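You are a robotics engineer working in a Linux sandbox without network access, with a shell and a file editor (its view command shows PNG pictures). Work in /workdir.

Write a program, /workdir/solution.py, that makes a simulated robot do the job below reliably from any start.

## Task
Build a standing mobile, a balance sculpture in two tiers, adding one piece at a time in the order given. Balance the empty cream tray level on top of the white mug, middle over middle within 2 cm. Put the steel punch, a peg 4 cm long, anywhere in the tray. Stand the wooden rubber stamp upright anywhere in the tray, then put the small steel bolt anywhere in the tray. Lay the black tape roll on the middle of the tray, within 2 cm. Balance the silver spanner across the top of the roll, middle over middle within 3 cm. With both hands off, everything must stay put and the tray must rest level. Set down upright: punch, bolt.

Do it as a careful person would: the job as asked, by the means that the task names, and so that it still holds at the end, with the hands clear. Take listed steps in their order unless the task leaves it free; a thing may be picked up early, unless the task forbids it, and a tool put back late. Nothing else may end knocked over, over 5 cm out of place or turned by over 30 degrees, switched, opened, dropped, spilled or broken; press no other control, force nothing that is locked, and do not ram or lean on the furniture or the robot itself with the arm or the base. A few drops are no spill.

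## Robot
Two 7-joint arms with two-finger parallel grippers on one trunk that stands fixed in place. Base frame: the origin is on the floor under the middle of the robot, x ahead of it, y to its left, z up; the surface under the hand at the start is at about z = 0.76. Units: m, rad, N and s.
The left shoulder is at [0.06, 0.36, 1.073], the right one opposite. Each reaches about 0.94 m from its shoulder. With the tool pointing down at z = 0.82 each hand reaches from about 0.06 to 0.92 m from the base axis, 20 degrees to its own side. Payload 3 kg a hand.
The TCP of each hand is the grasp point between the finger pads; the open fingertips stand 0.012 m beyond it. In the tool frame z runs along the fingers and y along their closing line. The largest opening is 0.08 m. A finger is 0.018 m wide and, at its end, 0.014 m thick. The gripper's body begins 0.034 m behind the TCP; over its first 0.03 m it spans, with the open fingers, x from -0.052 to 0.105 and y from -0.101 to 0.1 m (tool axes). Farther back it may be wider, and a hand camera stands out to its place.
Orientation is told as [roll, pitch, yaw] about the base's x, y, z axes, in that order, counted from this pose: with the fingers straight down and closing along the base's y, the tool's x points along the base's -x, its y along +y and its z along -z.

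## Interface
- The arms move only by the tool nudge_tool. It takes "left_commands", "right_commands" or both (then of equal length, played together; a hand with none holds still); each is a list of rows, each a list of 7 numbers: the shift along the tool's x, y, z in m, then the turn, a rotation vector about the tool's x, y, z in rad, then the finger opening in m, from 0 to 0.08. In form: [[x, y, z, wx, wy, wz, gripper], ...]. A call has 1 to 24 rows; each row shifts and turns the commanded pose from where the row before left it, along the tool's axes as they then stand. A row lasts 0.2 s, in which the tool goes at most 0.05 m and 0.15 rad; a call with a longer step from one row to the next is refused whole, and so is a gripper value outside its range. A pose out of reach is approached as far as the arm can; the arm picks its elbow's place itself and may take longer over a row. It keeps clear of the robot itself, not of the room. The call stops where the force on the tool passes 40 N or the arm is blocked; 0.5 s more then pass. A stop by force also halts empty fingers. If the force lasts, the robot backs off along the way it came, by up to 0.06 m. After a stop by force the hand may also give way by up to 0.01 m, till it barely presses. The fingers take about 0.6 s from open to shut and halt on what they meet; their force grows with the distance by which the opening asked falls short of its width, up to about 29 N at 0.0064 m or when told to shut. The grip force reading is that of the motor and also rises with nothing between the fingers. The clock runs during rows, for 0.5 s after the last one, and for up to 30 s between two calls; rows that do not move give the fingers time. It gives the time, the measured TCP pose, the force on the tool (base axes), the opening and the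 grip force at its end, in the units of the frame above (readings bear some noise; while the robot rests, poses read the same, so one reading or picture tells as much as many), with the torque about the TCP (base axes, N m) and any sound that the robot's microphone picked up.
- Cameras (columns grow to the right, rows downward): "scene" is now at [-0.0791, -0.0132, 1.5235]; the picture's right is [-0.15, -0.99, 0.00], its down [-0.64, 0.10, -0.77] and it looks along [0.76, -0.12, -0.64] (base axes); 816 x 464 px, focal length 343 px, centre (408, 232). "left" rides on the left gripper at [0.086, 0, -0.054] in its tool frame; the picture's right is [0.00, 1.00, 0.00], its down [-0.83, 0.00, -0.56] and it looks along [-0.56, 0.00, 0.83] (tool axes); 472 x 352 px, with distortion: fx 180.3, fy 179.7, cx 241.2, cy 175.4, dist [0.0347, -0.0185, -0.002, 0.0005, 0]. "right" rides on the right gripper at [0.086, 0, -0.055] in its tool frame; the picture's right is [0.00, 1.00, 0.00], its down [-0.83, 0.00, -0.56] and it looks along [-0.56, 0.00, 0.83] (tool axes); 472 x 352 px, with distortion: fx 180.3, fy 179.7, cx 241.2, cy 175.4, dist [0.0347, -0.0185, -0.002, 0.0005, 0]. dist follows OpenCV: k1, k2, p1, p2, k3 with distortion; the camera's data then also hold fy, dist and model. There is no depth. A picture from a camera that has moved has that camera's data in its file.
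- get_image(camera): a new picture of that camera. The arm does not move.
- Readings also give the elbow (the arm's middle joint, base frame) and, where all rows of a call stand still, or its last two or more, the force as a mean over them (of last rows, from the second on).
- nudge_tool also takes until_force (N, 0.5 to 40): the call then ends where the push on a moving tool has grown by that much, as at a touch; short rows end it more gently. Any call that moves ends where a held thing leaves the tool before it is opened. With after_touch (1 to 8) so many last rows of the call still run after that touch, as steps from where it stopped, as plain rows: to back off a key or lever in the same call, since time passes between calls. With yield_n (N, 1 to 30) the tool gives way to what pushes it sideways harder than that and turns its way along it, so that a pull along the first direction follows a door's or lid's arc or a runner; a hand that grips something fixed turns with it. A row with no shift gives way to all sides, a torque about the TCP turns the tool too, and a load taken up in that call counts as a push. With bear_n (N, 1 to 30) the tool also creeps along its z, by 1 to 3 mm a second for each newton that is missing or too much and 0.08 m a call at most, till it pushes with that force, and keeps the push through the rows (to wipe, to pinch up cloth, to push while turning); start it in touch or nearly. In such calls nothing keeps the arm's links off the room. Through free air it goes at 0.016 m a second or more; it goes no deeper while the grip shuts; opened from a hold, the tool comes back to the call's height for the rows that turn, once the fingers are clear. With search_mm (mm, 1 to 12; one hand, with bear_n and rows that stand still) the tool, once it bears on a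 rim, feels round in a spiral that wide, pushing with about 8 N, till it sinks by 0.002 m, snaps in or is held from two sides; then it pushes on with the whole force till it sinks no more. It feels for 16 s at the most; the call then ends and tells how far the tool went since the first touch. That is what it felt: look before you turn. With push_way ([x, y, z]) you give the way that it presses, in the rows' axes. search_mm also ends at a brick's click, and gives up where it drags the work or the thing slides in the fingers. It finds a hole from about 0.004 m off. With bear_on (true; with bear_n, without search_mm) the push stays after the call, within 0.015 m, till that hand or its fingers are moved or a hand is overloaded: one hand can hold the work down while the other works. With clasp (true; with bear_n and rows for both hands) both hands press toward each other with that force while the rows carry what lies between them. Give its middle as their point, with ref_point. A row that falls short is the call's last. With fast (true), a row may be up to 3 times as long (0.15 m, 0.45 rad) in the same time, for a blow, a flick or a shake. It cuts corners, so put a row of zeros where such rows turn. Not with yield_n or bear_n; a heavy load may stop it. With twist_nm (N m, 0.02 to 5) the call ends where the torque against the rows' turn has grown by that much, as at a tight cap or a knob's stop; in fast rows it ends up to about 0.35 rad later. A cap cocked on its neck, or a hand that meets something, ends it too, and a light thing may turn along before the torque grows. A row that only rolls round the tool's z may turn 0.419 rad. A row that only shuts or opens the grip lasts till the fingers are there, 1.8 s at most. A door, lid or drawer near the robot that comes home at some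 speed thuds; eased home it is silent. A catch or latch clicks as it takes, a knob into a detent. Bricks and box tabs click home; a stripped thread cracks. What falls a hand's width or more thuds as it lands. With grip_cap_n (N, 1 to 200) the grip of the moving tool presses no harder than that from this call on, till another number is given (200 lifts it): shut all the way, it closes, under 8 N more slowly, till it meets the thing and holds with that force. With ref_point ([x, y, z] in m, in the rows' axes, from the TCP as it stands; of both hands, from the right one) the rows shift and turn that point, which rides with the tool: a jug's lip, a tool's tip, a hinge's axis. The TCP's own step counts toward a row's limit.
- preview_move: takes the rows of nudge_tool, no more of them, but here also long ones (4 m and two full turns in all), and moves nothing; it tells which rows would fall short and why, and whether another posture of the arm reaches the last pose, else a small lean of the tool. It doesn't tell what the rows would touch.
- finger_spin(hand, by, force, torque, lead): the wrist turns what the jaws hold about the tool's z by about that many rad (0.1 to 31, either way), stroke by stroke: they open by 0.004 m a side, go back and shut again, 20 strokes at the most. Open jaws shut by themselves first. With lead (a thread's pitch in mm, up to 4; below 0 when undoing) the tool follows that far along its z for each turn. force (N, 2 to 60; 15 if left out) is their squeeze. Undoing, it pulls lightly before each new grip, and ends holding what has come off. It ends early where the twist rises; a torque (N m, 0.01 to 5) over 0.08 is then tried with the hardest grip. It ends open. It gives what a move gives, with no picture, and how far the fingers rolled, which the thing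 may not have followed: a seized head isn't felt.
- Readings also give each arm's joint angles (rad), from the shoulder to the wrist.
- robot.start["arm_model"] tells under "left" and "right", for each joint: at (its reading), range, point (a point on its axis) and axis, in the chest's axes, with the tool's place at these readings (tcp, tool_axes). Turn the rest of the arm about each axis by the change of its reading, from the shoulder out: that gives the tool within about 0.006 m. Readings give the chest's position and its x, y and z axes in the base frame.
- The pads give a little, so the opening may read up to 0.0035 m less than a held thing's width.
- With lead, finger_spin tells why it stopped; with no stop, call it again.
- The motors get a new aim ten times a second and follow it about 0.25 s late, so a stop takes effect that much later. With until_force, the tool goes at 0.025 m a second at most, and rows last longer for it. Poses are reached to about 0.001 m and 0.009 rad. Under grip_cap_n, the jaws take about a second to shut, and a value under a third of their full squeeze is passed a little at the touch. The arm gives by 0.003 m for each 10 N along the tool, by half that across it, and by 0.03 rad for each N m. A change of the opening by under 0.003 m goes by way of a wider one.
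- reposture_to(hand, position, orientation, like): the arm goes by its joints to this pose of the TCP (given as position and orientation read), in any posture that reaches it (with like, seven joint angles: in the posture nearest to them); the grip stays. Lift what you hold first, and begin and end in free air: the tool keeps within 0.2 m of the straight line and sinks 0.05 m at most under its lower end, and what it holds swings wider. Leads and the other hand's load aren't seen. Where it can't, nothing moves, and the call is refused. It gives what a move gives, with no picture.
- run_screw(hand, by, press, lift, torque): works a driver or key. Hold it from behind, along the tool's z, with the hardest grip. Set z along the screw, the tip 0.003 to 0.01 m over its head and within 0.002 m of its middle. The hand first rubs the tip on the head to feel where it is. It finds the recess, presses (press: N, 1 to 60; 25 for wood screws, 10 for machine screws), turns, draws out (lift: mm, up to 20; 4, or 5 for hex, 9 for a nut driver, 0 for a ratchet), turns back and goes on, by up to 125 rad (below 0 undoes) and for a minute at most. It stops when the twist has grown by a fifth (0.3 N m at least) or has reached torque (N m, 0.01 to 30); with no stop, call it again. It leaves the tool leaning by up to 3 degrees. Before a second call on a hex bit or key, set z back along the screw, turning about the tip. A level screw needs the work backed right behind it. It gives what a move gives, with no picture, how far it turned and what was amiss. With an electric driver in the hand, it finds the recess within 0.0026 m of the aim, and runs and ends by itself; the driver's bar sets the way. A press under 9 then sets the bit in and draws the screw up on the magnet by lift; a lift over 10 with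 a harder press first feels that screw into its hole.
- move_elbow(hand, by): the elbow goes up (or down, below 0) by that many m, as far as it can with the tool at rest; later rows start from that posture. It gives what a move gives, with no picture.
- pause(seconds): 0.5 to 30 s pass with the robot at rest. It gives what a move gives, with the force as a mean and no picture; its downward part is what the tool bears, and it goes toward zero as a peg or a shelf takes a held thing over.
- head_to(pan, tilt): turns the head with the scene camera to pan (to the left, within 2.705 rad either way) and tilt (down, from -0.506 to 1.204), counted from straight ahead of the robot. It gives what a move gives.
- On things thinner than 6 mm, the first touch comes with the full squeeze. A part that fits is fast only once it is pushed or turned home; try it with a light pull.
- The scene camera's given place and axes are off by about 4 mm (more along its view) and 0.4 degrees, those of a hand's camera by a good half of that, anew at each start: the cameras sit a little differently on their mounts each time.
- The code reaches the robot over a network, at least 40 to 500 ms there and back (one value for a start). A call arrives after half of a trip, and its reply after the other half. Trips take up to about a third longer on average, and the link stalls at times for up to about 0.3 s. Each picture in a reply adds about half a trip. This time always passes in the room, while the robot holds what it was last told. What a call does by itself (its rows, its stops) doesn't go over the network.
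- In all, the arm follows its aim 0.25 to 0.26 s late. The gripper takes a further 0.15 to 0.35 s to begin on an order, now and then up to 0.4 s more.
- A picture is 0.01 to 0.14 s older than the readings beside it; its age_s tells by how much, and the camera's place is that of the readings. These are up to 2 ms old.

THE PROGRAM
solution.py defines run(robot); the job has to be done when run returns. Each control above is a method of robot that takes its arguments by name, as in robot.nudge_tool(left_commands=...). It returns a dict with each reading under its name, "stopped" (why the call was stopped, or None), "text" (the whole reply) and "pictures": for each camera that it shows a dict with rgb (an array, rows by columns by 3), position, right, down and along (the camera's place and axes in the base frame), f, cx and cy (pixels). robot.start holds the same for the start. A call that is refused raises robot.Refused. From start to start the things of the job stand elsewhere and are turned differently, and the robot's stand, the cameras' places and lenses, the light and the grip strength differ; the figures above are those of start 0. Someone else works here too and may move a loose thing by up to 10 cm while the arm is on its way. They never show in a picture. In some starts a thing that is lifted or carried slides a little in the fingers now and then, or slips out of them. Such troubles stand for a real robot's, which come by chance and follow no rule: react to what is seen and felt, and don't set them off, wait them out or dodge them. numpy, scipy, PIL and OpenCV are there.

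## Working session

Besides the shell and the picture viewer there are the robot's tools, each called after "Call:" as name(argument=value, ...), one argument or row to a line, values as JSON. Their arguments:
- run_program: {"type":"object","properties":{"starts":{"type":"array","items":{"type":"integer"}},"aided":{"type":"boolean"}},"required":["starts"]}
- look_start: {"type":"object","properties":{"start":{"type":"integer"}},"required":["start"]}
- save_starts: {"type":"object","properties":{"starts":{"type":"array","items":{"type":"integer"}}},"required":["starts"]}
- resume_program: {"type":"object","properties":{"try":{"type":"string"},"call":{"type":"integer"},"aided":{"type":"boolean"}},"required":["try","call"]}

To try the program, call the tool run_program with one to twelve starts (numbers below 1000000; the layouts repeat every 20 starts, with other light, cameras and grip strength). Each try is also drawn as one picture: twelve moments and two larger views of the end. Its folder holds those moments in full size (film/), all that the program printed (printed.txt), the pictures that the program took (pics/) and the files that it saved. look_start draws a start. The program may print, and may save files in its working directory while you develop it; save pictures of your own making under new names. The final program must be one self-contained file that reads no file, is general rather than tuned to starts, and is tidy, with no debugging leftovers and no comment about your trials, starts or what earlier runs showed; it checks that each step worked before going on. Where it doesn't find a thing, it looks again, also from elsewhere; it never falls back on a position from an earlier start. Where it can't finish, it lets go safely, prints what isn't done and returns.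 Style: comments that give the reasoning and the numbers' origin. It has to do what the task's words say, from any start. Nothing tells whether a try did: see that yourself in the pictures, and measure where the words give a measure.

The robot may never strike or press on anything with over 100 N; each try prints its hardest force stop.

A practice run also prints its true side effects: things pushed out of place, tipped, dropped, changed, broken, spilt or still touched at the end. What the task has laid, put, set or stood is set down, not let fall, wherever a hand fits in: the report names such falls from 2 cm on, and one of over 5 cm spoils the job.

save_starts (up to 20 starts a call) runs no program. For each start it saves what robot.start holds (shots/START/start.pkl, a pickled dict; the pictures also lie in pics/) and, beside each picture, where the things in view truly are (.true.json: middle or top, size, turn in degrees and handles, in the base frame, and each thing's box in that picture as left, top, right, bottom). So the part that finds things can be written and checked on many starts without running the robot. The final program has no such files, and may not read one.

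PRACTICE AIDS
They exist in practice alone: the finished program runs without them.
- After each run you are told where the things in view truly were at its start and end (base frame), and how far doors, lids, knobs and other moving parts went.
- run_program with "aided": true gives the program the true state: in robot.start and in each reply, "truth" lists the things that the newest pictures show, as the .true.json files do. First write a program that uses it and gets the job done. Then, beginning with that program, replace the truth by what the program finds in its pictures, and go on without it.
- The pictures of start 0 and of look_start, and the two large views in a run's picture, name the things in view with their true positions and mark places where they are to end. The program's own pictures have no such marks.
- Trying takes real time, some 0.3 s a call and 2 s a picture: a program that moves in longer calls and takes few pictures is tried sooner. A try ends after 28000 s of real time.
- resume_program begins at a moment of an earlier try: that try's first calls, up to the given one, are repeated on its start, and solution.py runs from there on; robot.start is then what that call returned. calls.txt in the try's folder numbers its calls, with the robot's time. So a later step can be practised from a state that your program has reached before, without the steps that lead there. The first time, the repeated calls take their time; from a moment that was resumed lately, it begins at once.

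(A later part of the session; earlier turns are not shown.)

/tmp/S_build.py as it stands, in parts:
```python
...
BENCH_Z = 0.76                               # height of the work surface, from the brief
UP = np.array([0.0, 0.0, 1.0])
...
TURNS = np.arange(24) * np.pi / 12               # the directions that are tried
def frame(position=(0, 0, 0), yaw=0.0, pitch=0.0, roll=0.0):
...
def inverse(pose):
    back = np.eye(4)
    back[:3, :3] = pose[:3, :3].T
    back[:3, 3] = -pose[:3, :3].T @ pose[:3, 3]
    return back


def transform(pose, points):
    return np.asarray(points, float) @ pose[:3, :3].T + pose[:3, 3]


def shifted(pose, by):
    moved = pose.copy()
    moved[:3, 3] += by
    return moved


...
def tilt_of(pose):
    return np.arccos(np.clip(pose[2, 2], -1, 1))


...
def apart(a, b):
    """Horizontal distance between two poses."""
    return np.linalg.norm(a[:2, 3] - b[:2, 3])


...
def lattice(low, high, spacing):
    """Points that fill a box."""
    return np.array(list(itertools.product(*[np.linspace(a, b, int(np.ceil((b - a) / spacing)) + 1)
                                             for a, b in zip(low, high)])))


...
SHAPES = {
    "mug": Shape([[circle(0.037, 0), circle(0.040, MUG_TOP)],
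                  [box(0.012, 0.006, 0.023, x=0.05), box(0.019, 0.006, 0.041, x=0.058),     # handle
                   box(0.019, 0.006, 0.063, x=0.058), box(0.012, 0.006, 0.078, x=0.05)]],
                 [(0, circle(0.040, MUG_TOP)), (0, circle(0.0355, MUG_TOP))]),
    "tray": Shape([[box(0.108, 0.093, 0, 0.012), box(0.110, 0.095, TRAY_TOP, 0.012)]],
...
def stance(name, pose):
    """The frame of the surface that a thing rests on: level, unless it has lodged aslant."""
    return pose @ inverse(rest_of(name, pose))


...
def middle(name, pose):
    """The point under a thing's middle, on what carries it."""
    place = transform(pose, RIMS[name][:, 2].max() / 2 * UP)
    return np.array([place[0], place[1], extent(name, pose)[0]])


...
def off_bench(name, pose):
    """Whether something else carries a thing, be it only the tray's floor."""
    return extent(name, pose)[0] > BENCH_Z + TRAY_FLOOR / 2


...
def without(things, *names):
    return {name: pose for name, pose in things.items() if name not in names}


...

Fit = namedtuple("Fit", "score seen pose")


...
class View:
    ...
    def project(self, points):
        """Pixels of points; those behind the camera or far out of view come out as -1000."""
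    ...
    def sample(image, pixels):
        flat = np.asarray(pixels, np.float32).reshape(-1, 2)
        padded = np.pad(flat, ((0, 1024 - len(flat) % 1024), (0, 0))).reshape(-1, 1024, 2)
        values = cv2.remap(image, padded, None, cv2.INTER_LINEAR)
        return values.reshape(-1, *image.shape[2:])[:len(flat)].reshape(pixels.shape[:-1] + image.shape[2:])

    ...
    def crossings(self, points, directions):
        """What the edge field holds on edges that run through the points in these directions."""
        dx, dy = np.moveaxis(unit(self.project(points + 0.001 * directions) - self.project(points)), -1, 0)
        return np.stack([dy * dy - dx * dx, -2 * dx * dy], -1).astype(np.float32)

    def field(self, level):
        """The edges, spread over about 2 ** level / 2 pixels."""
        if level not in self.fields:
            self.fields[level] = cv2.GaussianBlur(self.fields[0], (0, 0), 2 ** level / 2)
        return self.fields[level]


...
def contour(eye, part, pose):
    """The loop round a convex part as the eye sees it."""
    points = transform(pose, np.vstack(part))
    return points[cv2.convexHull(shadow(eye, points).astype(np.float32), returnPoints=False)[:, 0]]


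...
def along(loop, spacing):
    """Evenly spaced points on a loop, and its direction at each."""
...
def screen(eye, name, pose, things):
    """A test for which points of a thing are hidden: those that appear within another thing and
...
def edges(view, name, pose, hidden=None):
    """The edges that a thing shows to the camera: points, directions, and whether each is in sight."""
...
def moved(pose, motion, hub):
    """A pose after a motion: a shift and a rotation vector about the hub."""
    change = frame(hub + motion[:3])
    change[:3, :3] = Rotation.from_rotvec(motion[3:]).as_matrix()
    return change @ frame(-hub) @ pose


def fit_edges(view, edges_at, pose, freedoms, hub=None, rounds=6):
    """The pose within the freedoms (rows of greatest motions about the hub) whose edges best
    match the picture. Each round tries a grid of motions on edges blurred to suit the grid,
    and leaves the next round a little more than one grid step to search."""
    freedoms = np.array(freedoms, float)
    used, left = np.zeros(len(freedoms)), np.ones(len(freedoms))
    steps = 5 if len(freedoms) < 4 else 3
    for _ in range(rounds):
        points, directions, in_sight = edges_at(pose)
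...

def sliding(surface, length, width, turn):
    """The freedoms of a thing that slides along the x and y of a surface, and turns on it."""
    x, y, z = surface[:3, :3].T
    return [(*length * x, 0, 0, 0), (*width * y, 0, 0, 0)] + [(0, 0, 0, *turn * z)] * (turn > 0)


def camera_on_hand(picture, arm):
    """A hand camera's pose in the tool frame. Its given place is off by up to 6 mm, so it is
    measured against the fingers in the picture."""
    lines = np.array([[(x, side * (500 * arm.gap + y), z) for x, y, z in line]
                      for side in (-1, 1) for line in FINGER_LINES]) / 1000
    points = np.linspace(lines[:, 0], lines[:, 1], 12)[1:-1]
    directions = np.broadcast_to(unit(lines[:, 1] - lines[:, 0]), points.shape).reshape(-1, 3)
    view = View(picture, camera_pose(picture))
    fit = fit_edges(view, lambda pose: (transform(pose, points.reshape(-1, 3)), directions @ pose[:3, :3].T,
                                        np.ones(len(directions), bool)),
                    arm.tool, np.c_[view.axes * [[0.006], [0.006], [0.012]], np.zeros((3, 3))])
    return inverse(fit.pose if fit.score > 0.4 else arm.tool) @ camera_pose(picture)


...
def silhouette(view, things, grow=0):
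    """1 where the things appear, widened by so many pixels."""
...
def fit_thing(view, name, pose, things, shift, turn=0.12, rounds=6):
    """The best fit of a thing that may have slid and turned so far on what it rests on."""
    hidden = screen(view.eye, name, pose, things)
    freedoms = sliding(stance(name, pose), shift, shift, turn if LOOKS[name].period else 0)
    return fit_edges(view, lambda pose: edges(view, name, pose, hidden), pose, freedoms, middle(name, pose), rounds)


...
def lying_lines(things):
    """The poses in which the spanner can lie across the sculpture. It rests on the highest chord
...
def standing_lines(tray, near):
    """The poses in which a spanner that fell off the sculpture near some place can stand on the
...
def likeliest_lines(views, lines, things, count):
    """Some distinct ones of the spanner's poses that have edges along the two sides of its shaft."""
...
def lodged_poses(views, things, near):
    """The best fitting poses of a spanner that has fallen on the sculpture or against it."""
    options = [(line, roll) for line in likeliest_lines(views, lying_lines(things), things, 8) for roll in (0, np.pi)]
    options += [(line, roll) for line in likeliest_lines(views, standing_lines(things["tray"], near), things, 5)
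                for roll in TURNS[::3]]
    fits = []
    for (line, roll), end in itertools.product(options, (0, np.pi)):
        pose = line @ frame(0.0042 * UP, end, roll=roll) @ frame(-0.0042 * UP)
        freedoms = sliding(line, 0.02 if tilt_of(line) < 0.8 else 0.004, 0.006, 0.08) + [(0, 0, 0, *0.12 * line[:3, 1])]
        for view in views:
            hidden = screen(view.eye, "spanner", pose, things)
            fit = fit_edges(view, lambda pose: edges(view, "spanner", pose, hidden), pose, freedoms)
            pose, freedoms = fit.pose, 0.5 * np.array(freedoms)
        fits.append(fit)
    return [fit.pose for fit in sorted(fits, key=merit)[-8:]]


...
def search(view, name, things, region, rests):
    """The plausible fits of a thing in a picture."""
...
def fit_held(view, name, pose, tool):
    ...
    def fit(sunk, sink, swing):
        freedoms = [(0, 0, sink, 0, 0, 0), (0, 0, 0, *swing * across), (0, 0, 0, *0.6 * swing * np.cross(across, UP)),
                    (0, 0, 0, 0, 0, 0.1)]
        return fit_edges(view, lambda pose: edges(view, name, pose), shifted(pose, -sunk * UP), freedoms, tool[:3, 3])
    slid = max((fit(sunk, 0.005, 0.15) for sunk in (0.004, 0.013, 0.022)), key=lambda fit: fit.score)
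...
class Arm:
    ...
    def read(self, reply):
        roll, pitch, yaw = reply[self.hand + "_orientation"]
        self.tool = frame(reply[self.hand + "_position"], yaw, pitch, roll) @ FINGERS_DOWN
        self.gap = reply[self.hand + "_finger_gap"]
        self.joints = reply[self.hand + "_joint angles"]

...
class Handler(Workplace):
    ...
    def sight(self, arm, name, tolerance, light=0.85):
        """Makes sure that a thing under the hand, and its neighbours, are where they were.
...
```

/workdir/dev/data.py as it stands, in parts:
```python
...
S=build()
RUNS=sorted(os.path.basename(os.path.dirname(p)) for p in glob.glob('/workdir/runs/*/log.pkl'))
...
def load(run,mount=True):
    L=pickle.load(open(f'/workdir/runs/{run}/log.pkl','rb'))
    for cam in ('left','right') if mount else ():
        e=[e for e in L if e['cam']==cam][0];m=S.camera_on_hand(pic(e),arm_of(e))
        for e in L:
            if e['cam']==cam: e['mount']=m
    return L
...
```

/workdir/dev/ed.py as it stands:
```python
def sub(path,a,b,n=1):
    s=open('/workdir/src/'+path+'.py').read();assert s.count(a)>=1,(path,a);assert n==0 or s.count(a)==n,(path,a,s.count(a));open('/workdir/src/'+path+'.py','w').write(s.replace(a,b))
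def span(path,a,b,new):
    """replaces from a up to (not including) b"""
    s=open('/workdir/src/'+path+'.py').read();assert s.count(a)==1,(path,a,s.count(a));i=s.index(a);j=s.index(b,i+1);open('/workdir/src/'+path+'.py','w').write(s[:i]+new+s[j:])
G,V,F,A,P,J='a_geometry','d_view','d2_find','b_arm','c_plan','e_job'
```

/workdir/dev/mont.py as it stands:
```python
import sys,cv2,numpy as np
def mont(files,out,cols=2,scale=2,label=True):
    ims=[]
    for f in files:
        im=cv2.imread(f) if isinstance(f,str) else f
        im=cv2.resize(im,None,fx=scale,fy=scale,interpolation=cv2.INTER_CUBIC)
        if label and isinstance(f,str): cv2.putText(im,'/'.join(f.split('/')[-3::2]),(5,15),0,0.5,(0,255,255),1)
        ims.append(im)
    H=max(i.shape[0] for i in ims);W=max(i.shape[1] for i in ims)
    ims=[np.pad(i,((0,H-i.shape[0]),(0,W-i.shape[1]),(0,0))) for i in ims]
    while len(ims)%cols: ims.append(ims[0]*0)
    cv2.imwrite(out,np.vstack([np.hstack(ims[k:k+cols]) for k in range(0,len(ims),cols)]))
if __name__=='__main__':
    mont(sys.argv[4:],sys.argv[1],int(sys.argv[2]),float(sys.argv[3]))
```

View /workdir/view/m.png

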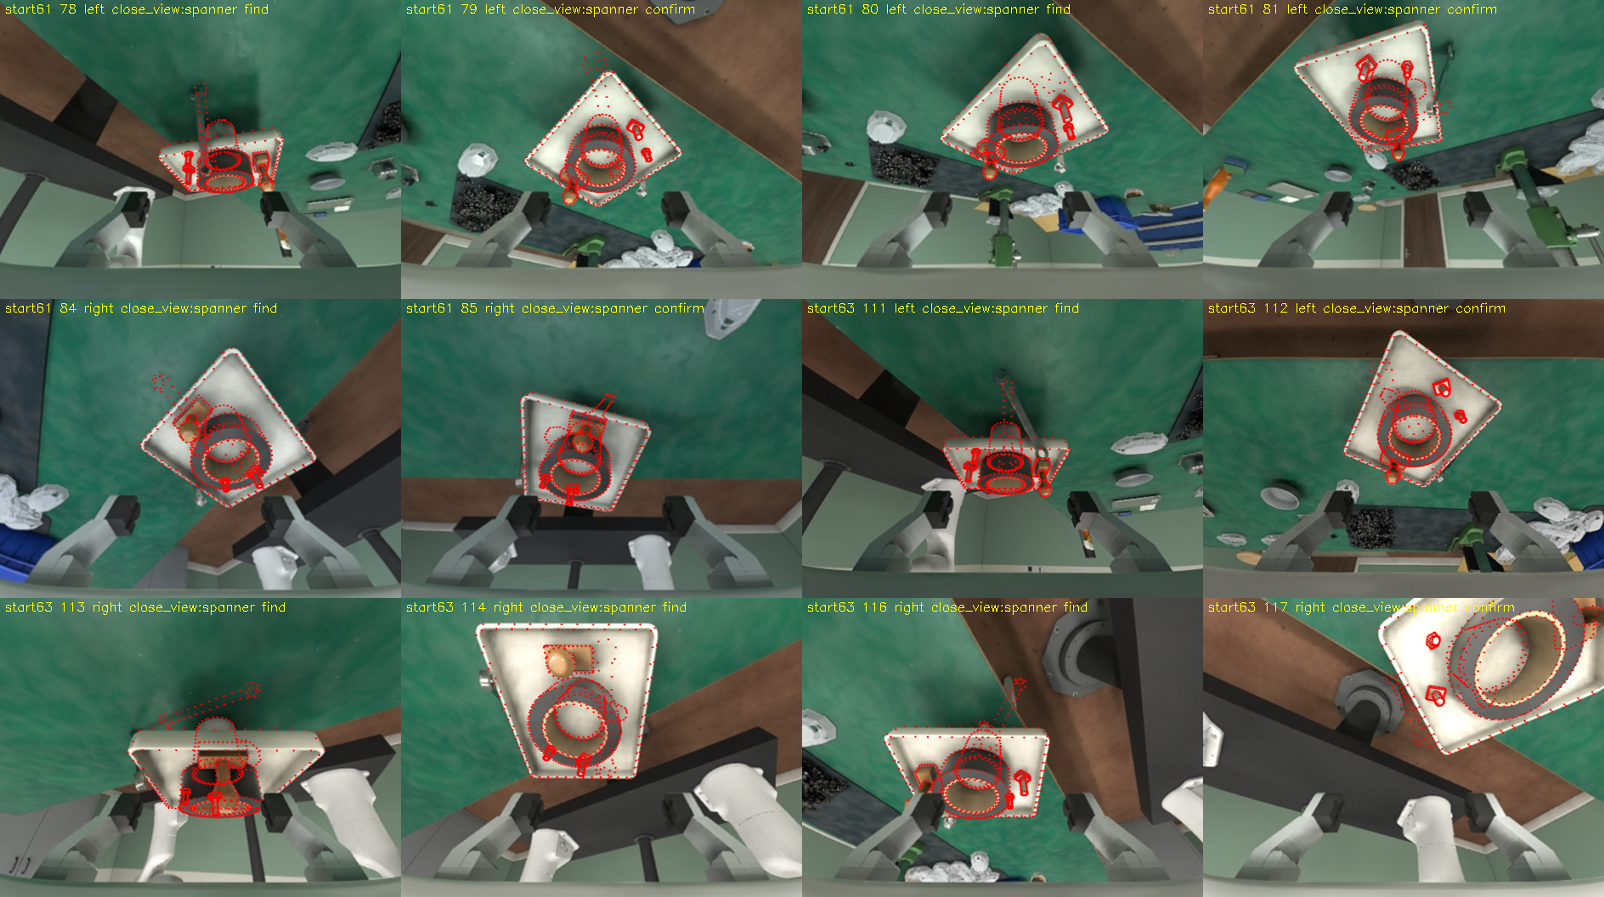

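```bash
cd /workdir/dev; export OMP_NUM_THREADS=1; cat > mkdrops.py <<'E'
from data import *
ev=[]
for run in RUNS:
    if 'INJECT spanner' not in open(f'/workdir/runs/{run}/log.txt').read(): continue
    L=load(run)
    for k,e in enumerate(L):
        if not e['tag'].startswith('noted'): continue
        if not any(x['tag'].startswith('check_hold:spanner') for x in L[max(k-2,0):k]): continue
        j=k+1;vs=[]
        while j<len(L) and not L[j]['tag'].startswith(('check_hold','noted','set_down')) and len(vs)<12:
            if L[j]['cam']!='scene': vs.append(L[j])
            j+=1
        ts=[t for x in [e]+vs for t in x['truth'] or [] if t['name']=='spanner' and 'centre' in t]
        first=[i for i,x in enumerate(vs) if 'spanner' in x['tag']]
        if not ts or not first: continue
        arm=[h for h in S.HANDS if S.apart(S.frame(e['read'][h+'_position']),e['things']['tray'])<0.3]
        drop=min((np.array(e['read'][h+'_position']) for h in S.HANDS),key=lambda p:np.linalg.norm(p[:2]-e['things']['tray'][:2,3]))
        ev.append(dict(run=run,k=k,views=vs,first=first[0],truth=ts[min(1,len(ts)-1)],drop=drop,things=vs[first[0]]['things']))
        t=ev[-1]['truth'];c=np.array(t['centre']);T=ev[-1]['things']['tray']
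        print(len(ev)-1,run,k,len(vs),first[0],'in tray frame',np.round(S.transform(S.inverse(T),c)*1000),'tilt',t['tilt'],'from drop %.3f'%np.linalg.norm((c-drop)[:2]))
pickle.dump(ev,open('/tmp/drops.pkl','wb'))
E
python mkdrops.py
```

```text
Traceback (most recent call last):
  File "/workdir/dev/mkdrops.py", line 4, in <module>
    if 'INJECT spanner' not in open(f'/workdir/runs/{run}/log.txt').read(): continue
                               ~~~~^^^^^^^^^^^^^^^^^^^^^^^^^^^^^^^^
FileNotFoundError: [Errno 2] No such file or directory: '/workdir/runs/005_start0/log.txt'
```

```bash
cd /workdir/dev; export OMP_NUM_THREADS=1; sed -i "s|if 'INJECT spanner' not in open(f'/workdir/runs/{run}/log.txt').read(): continue|if not os.path.exists(f'/workdir/runs/{run}/log.txt') or 'INJECT spanner' not in open(f'/workdir/runs/{run}/log.txt').read(): continue|" mkdrops.py; python mkdrops.py
```

```text
(no output)
```

```bash
cd /workdir/dev; export OMP_NUM_THREADS=1; python - <<'E'
from data import *
L=load('033_start63')
for i in range(72,86): print(i,L[i]['cam'],L[i]['tag'],[t['name'] for t in L[i]['truth'] or []][:9])
E
```

```text
72 right close_view:spanner find ['sample tray', 'mug', 'spare punch', 'sample tray', 'rubber stamp', 'duct tape', 'spanner', 'mouse shell']
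73 right sight:spanner grip ['sample tray', 'mug', 'spare punch', 'sample tray', 'rubber stamp', 'duct tape', 'spanner', 'mouse shell']
74 right sight:spanner grip ['sample tray', 'mug', 'spare punch', 'sample tray', 'rubber stamp', 'duct tape', 'spanner', 'mouse shell']
75 right sight:spanner grip ['sample tray', 'mug', 'spare punch', 'sample tray', 'rubber stamp', 'duct tape', 'spanner', 'mouse shell']
76 right check_hold carry ['sample tray', 'mug', 'spare punch', 'sample tray', 'rubber stamp', 'duct tape', 'spanner', 'mouse shell']
77 right check_hold carry ['sample tray', 'mug', 'spare punch', 'sample tray', 'rubber stamp', 'cover bolt', 'duct tape', 'spanner']
78 scene noted note ['sample tray', 'spare punch', 'sample tray', 'rubber stamp', 'cover bolt', 'duct tape', 'spanner', 'mouse shell']
79 right close_view:tray find ['sample tray', 'spare punch', 'sample tray', 'rubber stamp', 'cover bolt', 'duct tape', 'spanner', 'mouse shell']
80 right close_view:roll find ['sample tray', 'spare punch', 'sample tray', 'rubber stamp', 'cover bolt', 'duct tape', 'spanner', 'mouse shell']
81 right close_view:stamp find ['sample tray', 'spare punch', 'sample tray', 'rubber stamp', 'cover bolt', 'duct tape', 'spanner', 'mouse shell', 'button insert']
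82 right close_view:spanner find ['sample tray', 'spare punch', 'sample tray', 'rubber stamp', 'cover bolt', 'duct tape', 'spanner']
83 right close_view:spanner confirm ['sample tray', 'spare punch', 'sample tray', 'rubber stamp', 'cover bolt', 'duct tape', 'spanner']
84 right close_view:punch find ['sample tray', 'spare punch', 'sample tray', 'rubber stamp', 'cover bolt', 'duct tape', 'spanner']
85 right close_view:punch confirm ['sample tray', 'spare punch', 'sample tray', 'rubber stamp', 'cover bolt', 'duct tape', 'spanner']
```

```bash
cd /workdir/dev; export OMP_NUM_THREADS=1; sed -i "s|if not any(x\['tag'\].startswith('check_hold:spanner') for x in L\[max(k-2,0):k\]): continue|if [x['tag'] for x in L[:k] if x['tag'].startswith('sight:')][-1].split()[0]!='sight:spanner': continue|" mkdrops.py; python mkdrops.py | sed 's/  */ /g'
```

```text
0 016_start40 68 8 3 in tray frame [ 34. -10. 54.] tilt 2 from drop 0.002
1 016_start42 65 8 3 in tray frame [ 28. -40. 54.] tilt 2 from drop 0.002
2 016_start46 77 8 3 in tray frame [45. -8. 54.] tilt 2 from drop 0.004
3 016_start47 80 8 3 in tray frame [-18. -6. 54.] tilt 1 from drop 0.002
4 016_start50 74 8 3 in tray frame [ 77. -11. 19.] tilt 172 from drop 0.018
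5 018_start40 75 12 3 in tray frame [ 24. -20. 55.] tilt 2 from drop 0.002
6 018_start40 104 12 3 in tray frame [ -3. -32. 55.] tilt 1 from drop 0.002
7 018_start40 133 5 3 in tray frame [ -13. -111. -11.] tilt 75 from drop 0.007
8 018_start45 57 4 3 in tray frame [ 17. -111. -12.] tilt 70 from drop 0.004
9 018_start46 72 12 3 in tray frame [ 14. -39. 55.] tilt 1 from drop 0.003
10 018_start46 101 12 3 in tray frame [ -0. -38. 55.] tilt 1 from drop 0.002
11 018_start46 130 12 3 in tray frame [ -1. -36. 55.] tilt 1 from drop 0.002
12 018_start46 159 4 3 in tray frame [ 3. 106. -9.] tilt 90 from drop 0.005
13 018_start47 80 12 3 in tray frame [ -1. -20. 55.] tilt 1 from drop 0.001
14 018_start47 111 10 3 in tray frame [ 13. -133. -23.] tilt 54 from drop 0.074
15 018_start50 73 12 3 in tray frame [-64. 2. 8.] tilt 179 from drop 0.006
16 018_start50 123 12 3 in tray frame [-93. -3. 8.] tilt 1 from drop 0.007
17 022_start40 75 12 3 in tray frame [ 66. -61. 35.] tilt 13 from drop 0.015
18 022_start40 273 12 3 in tray frame [ -18. -131. -21.] tilt 55 from drop 0.053
19 022_start40 410 12 3 in tray frame [ 17. -157. -91.] tilt 179 from drop 0.035
20 022_start45 57 12 3 in tray frame [-23. 148. -28.] tilt 49 from drop 0.007
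21 022_start45 162 12 3 in tray frame [ 22. -132. -23.] tilt 55 from drop 0.073
22 022_start45 205 12 3 in tray frame [ 22. -132. -23.] tilt 54 from drop 0.072
23 022_start46 68 12 3 in tray frame [ -8. -125. -20.] tilt 58 from drop 0.067
24 022_start46 127 12 3 in tray frame [ -11. -119. -17.] tilt 62 from drop 0.038
25 022_start46 168 12 3 in tray frame [ 94. -118. -91.] tilt 179 from drop 0.108
26 022_start47 74 12 3 in tray frame [ 41. -127. -24.] tilt 74 from drop 0.080
27 033_start60 71 12 3 in tray frame [-55. 67. 31.] tilt 7 from drop 0.034
28 033_start60 248 12 3 in tray frame [ 88. -124. -91.] tilt 179 from drop 0.110
29 033_start60 364 12 3 in tray frame [17. -8. 54.] tilt 180 from drop 0.001
30 033_start60 403 12 3 in tray frame [-43. -25. 54.] tilt 180 from drop 0.001
31 033_start61 74 12 3 in tray frame [-20. 111. -13.] tilt 70 from drop 0.013
32 033_start61 201 12 3 in tray frame [-94. 132. -91.] tilt 1 from drop 0.075
33 033_start61 302 12 3 in tray frame [70. 6. 18.] tilt 173 from drop 0.011
34 033_start62 73 12 3 in tray frame [ 28. -176. -91.] tilt 179 from drop 0.102
35 033_start62 113 12 3 in tray frame [ 7. 114. -13.] tilt 67 from drop 0.006
36 033_start62 161 12 3 in tray frame [ 12. -135. -24.] tilt 54 from drop 0.076
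37 033_start62 241 12 3 in tray frame [ -2. -35. 54.] tilt 0 from drop 0.001
38 033_start63 78 12 3 in tray frame [ 6. -31. 55.] tilt 1 from drop 0.002
39 033_start63 107 12 3 in tray frame [ -24. -129. -23.] tilt 67 from drop 0.023
40 033_start65 56 12 3 in tray frame [ 2. -17. 55.] tilt 1 from drop 0.002
41 033_start65 85 12 3 in tray frame [ 5. 135. -24.] tilt 53 from drop 0.081
```

```bash
cd /workdir/dev; export OMP_NUM_THREADS=1; grep -n "fit_edges" ../src/[a-e]*.py | grep -v e_job0; python - <<'E'
from ed import *
span(V,'def fit_edges(','def sliding(','''def fit_edges(views, edges_at, pose, freedoms, hub=None, rounds=6):
    """The pose within the freedoms (rows of greatest motions about the hub) whose edges best
    match the pictures. Each round tries a grid of motions on edges blurred to suit the grid,
    and leaves the next round a little more than one grid step to search."""
    freedoms = np.array(freedoms, float)
    used, left = np.zeros(len(freedoms)), np.ones(len(freedoms))
    steps = 5 if len(freedoms) < 4 else 3
    for _ in range(rounds):
        pivot, sights, shares = pose[:3, 3] if hub is None else hub, [], []
        for view in views:
            points, directions, in_sight = edges_at(view, pose)
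            shares.append(in_sight.mean())
            if in_sight.sum() >= 10:
                points, directions = points[in_sight], directions[in_sight]
                pixels = view.project(points)
                speeds = freedoms[:, None, :3] + np.cross(freedoms[:, None, 3:], points - pivot)
                slopes = 100 * (view.project(points + 0.01 * speeds) - pixels)
                sights.append(Sight(view, pixels, slopes, view.crossings(points, directions)))
        if not sights:
            return Fit(0.0, 0.0, pose)
        spans = left * np.percentile(np.hstack([np.linalg.norm(sight.slopes, axis=2) for sight in sights]), 75, axis=1)
        # A blur of more than a fourteenth of its size would wipe a small thing out.
        size = max(np.ptp(sight.pixels, axis=0).max() for sight in sights)
        steps = int(np.clip(14 * spans.max() / size, steps, 3 * steps))
        mesh = max(spans.max() / steps, 0.25)      # of the grid, in pixels
        counts = np.ceil(spans / mesh - 1e-6).clip(1, steps).astype(int)
        grid = left * np.array(list(itertools.product(*[np.linspace(-1, 1, 2 * n + 1) for n in counts])))
        grid = grid[np.abs(used + grid).max(1) < 1.4]
        level, scores = int(np.clip(np.log2(mesh) + 0.8, 0, 5)), np.zeros(len(grid))
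        for view, pixels, slopes, normals in sights:
            values = view.sample(view.field(level), pixels + np.tensordot(grid, slopes, 1))
            scores += values.reshape(len(grid), -1) @ normals.ravel()
        scores /= sum(len(sight.pixels) for sight in sights)
        # The second term keeps a thing where it was along a freedom that the pictures don't tell.
        best = np.argmax(scores - 0.003 * np.sum((used + grid) ** 2, 1))
        pose, used = moved(pose, grid[best] @ freedoms, pivot), used + grid[best]
        if mesh == 0.25:
            break
        left, steps = left * np.minimum(1.3 / counts, 1), 3
    return Fit(scores[best], np.mean(shares), pose)


''')
sub(V,'''Fit = namedtuple("Fit", "score seen pose")
''','''# score: how well the edges match, 1 at best; seen: the share of them that is in sight.
Fit = namedtuple("Fit", "score seen pose")
# A thing's edges in a view: where they are, how each freedom moves them, and how they run.
Sight = namedtuple("Sight", "view pixels slopes normals")
''')
sub(V,'''    fit = fit_edges(view, lambda pose: (transform(pose, points.reshape(-1, 3)), directions @ pose[:3, :3].T,
                                        np.ones(len(directions), bool)),
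''','''    fit = fit_edges([view], lambda _, pose: (transform(pose, points.reshape(-1, 3)), directions @ pose[:3, :3].T,
                                             np.ones(len(directions), bool)),
''')
sub(F,'''    return fit_edges(view, lambda pose: edges(view, name, pose, hidden), pose, freedoms, middle(name, pose), rounds)''',
'''    return fit_edges([view], lambda view, pose: edges(view, name, pose, hidden),
                     pose, freedoms, middle(name, pose), rounds)''')
sub(F,'''        return fit_edges(view, lambda pose: edges(view, name, pose), shifted(pose, -sunk * UP), freedoms, tool[:3, 3])''',
'''        return fit_edges([view], lambda view, pose: edges(view, name, pose),
                         shifted(pose, -sunk * UP), freedoms, tool[:3, 3])''')
sub(F,'''fit_edges(view, lambda pose: edges(view, "spanner", pose, hidden), pose, freedoms)''','''fit_edges([view], lambda view, pose: edges(view, "spanner", pose, hidden), pose, freedoms)''')
E
cat > lodge.py <<'E'
import copy
def unexplained(view, things):
    mask = silhouette(view, without(things, "tray", "roll", "mug"), 2)
    for name in {"tray", "roll"} & set(things):
        shape = SHAPES[name]
        for loop in [contour(view.eye, shape.parts[0], things[name])] + [transform(things[name], loop) for _, loop in shape.marks]:
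            pixels = view.project(along(loop, 0.004)[0])
            cv2.polylines(mask, [pixels[pixels[:, 0] > -1000].round().astype(np.int32)], True, 1, 4)
    rest = copy.copy(view)
    rest.open, rest.fields = view.open * (1 - mask), {0: view.fields[0] * (1 - mask)[..., None]}
    return rest

def bench_lines(near):
    return [frame(near * [1, 1, 0] + offset, yaw) for offset in lattice((-0.12, -0.12, BENCH_Z), (0.12, 0.12, BENCH_Z), 0.008) for yaw in TURNS / 2]

def fit_jointly(views, pose, things, freedoms, rounds=6):
    hidden = {view: screen(view.eye, "spanner", pose, things) for view in views}
    return fit_edges(views, lambda view, pose: edges(view, "spanner", pose, hidden[view]), pose, freedoms, rounds=rounds)

def fit_lodged(views, things, near, dbg=None):
    views = [unexplained(view, without(things,"spanner")) for view in views]
    def likely(lines,count): return likeliest_lines(views, [l for l in lines if np.linalg.norm((l[:3,3]-near)[:2])<0.125], things, count)
    options = [(line, roll) for line in likely(lying_lines(things),5)+likely(bench_lines(near),4) for roll in (0, np.pi)]
    options += [(line, roll) for line in likely(standing_lines(things["tray"], near),4) for roll in TURNS[::3]]
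    fits=[]
    for (line, roll), end in itertools.product(options, (0, np.pi)):
        pose = line @ frame(0.0042 * UP, end, roll=roll) @ frame(-0.0042 * UP)
        freedoms = sliding(line, 0.02 if tilt_of(line) < 0.8 else 0.004, 0.006, 0.08)
        if line[2,3]>BENCH_Z: freedoms+=[(0, 0, 0, *0.12 * line[:3, 1])]
        fits.append(fit_jointly(views,pose,things,freedoms,3))
    out=[]
    for fit in sorted(fits,key=lambda f:f.score*f.seen**0.5)[-8:]:
        pose=fit.pose
        if off_bench("spanner",pose) or tilt_of(stance("spanner",pose))>0.01:
            x,y,z=pose[:3,:3].T
            pose=fit_jointly(views,pose,things,[(*0.008*z,0,0,0),(*0.004*x,0,0,0),(0,0,0,*0.06*y),(0,0,0,*0.4*x)]).pose
        out.append(fit_jointly(views,pose,things,sliding(pose,0.004,0.003,0.03)))
    return sorted(out,key=lambda f:-f.score*f.seen**0.5)
E
cat > lo4.py <<'E'
from data import *
import time
np.set_printoptions(precision=3,suppress=True,linewidth=150)
exec(open('lodge.py').read(),S.__dict__)
ev=pickle.load(open('/tmp/drops.pkl','rb'));n=int(sys.argv[2]);res={}
for i in eval(sys.argv[1]):
    e=ev[i];V=[view(x) for x in e['views'][:n]];K=S.without(e['things'],'spanner');t0=time.time()
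    F=S.fit_lodged(V,K,e['drop']);c=np.array(e['truth']['centre'])
    def d(f): return 'err %s tilt %3.0f sc %.2f seen %.2f'%(np.round((S.transform(f.pose,0.0042*S.UP)-c)*1000).astype(int),np.degrees(S.tilt_of(f.pose)),f.score,f.seen)
    far=[f for f in F if np.linalg.norm(S.transform(f.pose,0.0042*S.UP)-S.transform(F[0].pose,0.0042*S.UP))>0.02]
    print(i,'tt',e['truth']['tilt'],'z %.0f'%(1000*(c[2]-K['tray'][2,3])),d(F[0]),'| other',('%.2f %.2f'%far[0][:2]) if far else '','%.0fs'%(time.time()-t0),flush=True)
    res[i]=F[0]
pickle.dump({i:tuple(f) for i,f in res.items()},open(f'/tmp/lo4_{sys.argv[3]}.pkl','wb'))
E
(python lo4.py "[0,4,7,8,12,14,15,16,17,18,19,20,21,23,24]" 4 a > /tmp/l1.txt 2>&1 &  python lo4.py "[25,26,27,28,29,31,32,33,34,35,36,39,41]" 4 b > /tmp/l2.txt 2>&1; wait); cat /tmp/l1.txt /tmp/l2.txt | sed 's/  */ /g'
```

```text
../src/d2_find.py:61:    return fit_edges(view, lambda pose: edges(view, name, pose, hidden), pose, freedoms, middle(name, pose), rounds)
../src/d2_find.py:164:            fit = fit_edges(view, lambda pose: edges(view, "spanner", pose, hidden), pose, freedoms)
../src/d2_find.py:300:        return fit_edges(view, lambda pose: edges(view, name, pose), shifted(pose, -sunk * UP), freedoms, tool[:3, 3])
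../src/d_view.py:184:def fit_edges(view, edges_at, pose, freedoms, hub=None, rounds=6):
../src/d_view.py:233:    fit = fit_edges(view, lambda pose: (transform(pose, points.reshape(-1, 3)), directions @ pose[:3, :3].T,
Still running in the background as job /tmp/bash_jobs.1000/e7cbd6dd048b (pid 11152).
```

```bash
cd /workdir; ls; ls src dev | head -100; cat /tmp/l1.txt /tmp/l2.txt 2>/dev/null | cut -c1-200; ps aux | grep python | head
```

```text
__pycache__
build.sh
dev
pics
runs
shots
solution.py
src
start0
view
dev:
base.py
benches.pkl
c0.txt
c1.txt
calib.py
calib0.json
calib1.json
cm.py
cv.py
data.py
det.py
det0.pkl
det1.pkl
deta.py
dims.py
ed.py
fake.py
fc.py
gl.py
held.py
held0.pkl
held1.pkl
helda.py
jt.py
lay.py
lg.sh
ln.py
lo.py
lo2.py
lo3.py
lo4.py
lodge.py
logm.py
lv.py
mg.py
mkb.py
mkdrops.py
mont.py
mv.py
off.py
ov.py
pb.py
pb2.py
pd.py
pd2.py
pg.py
pick.py
q1.py
q2.py
q3.py
q4.py
q5.py
q6.py
r_fool.py
sim.py
smoke.py
st.py
t.py
t1.py
t2.py
t3.py
t_a.py
trk.py
trk0.pkl
trk1.pkl
trka.py

src:
a_geometry.py
b_arm.py
c_plan.py
d2_find.py
d_view.py
e_job.py
e_job0.py
x_aided.py
y_inject.py
0 tt 2 z 54 err [ 0 -1  1] tilt   2 sc 0.49 seen 0.70 | other 0.35 0.50 44s
4 tt 172 z 19 err [-2 -1  0] tilt 170 sc 0.44 seen 0.56 | other 0.31 0.48 42s
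7 tt 75 z -11 err [  9  63 -31] tilt 107 sc 0.29 seen 0.96 | other 0.28 0.50 41s
8 tt 70 z -12 err [ 0 -2 -3] tilt 107 sc 0.41 seen 0.45 | other 0.33 0.38 42s
12 tt 90 z -9 err [-1 -2  3] tilt  91 sc 0.56 seen 0.50 | other  46s
14 tt 54 z -23 err [ 0 -2 -1] tilt 126 sc 0.33 seen 0.85 | other  47s
15 tt 179 z 8 err [-81  94   0] tilt   1 sc 0.34 seen 0.60 | other 0.31 0.49 42s
16 tt 1 z 8 err [ 2 -1 -1] tilt   4 sc 0.45 seen 0.59 | other 0.24 0.58 39s
17 tt 13 z 35 err [-125    9  -81] tilt  43 sc 0.56 seen 0.41 | other 0.45 0.57 43s
18 tt 55 z -21 err [  8 -16  -5] tilt 105 sc 0.42 seen 0.78 | other 0.31 0.86 36s
19 tt 179 z -91 err [ 1 -1  0] tilt 180 sc 0.61 seen 0.73 | other  38s
20 tt 49 z -28 err [1 0 0] tilt  49 sc 0.47 seen 0.89 | other  28s
21 tt 55 z -23 err [-2  1  1] tilt 123 sc 0.51 seen 0.86 | other  37s
23 tt 58 z -20 err [1 1 1] tilt  58 sc 0.51 seen 0.82 | other  35s
25 tt 179 z -91 err [2 0 0] tilt 180 sc 0.68 seen 0.36 | other  41s
26 tt 74 z -24 err [ 46 -45  39] tilt 164 sc 0.49 seen 0.33 | other 0.25 0.65 42s
27 tt 7 z 31 err [ 31  85 -65] tilt 123 sc 0.31 seen 0.88 | other 0.30 0.77 45s
28 tt 179 z -91 err [ 0 -2  0] tilt 180 sc 0.69 seen 0.30 | other  44s
29 tt 180 z 54 err [-2  0  3] tilt 172 sc 0.52 seen 0.69 | other 0.32 0.32 53s
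31 tt 70 z -13 err [ 0 -1  1] tilt  70 sc 0.52 seen 0.47 | other 0.45 0.20 43s
32 tt 1 z -91 err [-1  3  0] tilt   0 sc 0.61 seen 0.51 | other  34s
33 tt 173 z 18 err [ 8 12 -3] tilt 169 sc 0.48 seen 0.26 | other 0.46 0.17 40s
34 tt 179 z -91 err [1 2 0] tilt 180 sc 0.71 seen 0.69 | other  45s
35 tt 67 z -13 err [-120  -57  -78] tilt 180 sc 0.35 seen 0.83 | other 0.31 0.97 33s
36 tt 54 z -24 err [0 0 0] tilt  54 sc 0.44 seen 0.88 | other 0.35 0.93 50s
39 tt 67 z -23 err [-39 -32  37] tilt 157 sc 0.37 seen 0.39 | other 0.29 0.49 28s
41 tt 53 z -24 err [1 1 0] tilt  52 sc 0.53 seen 0.85 | other  39s
agent    11190  0.0  0.0   4320  2576 ?        S    06:09   0:00 grep python
```

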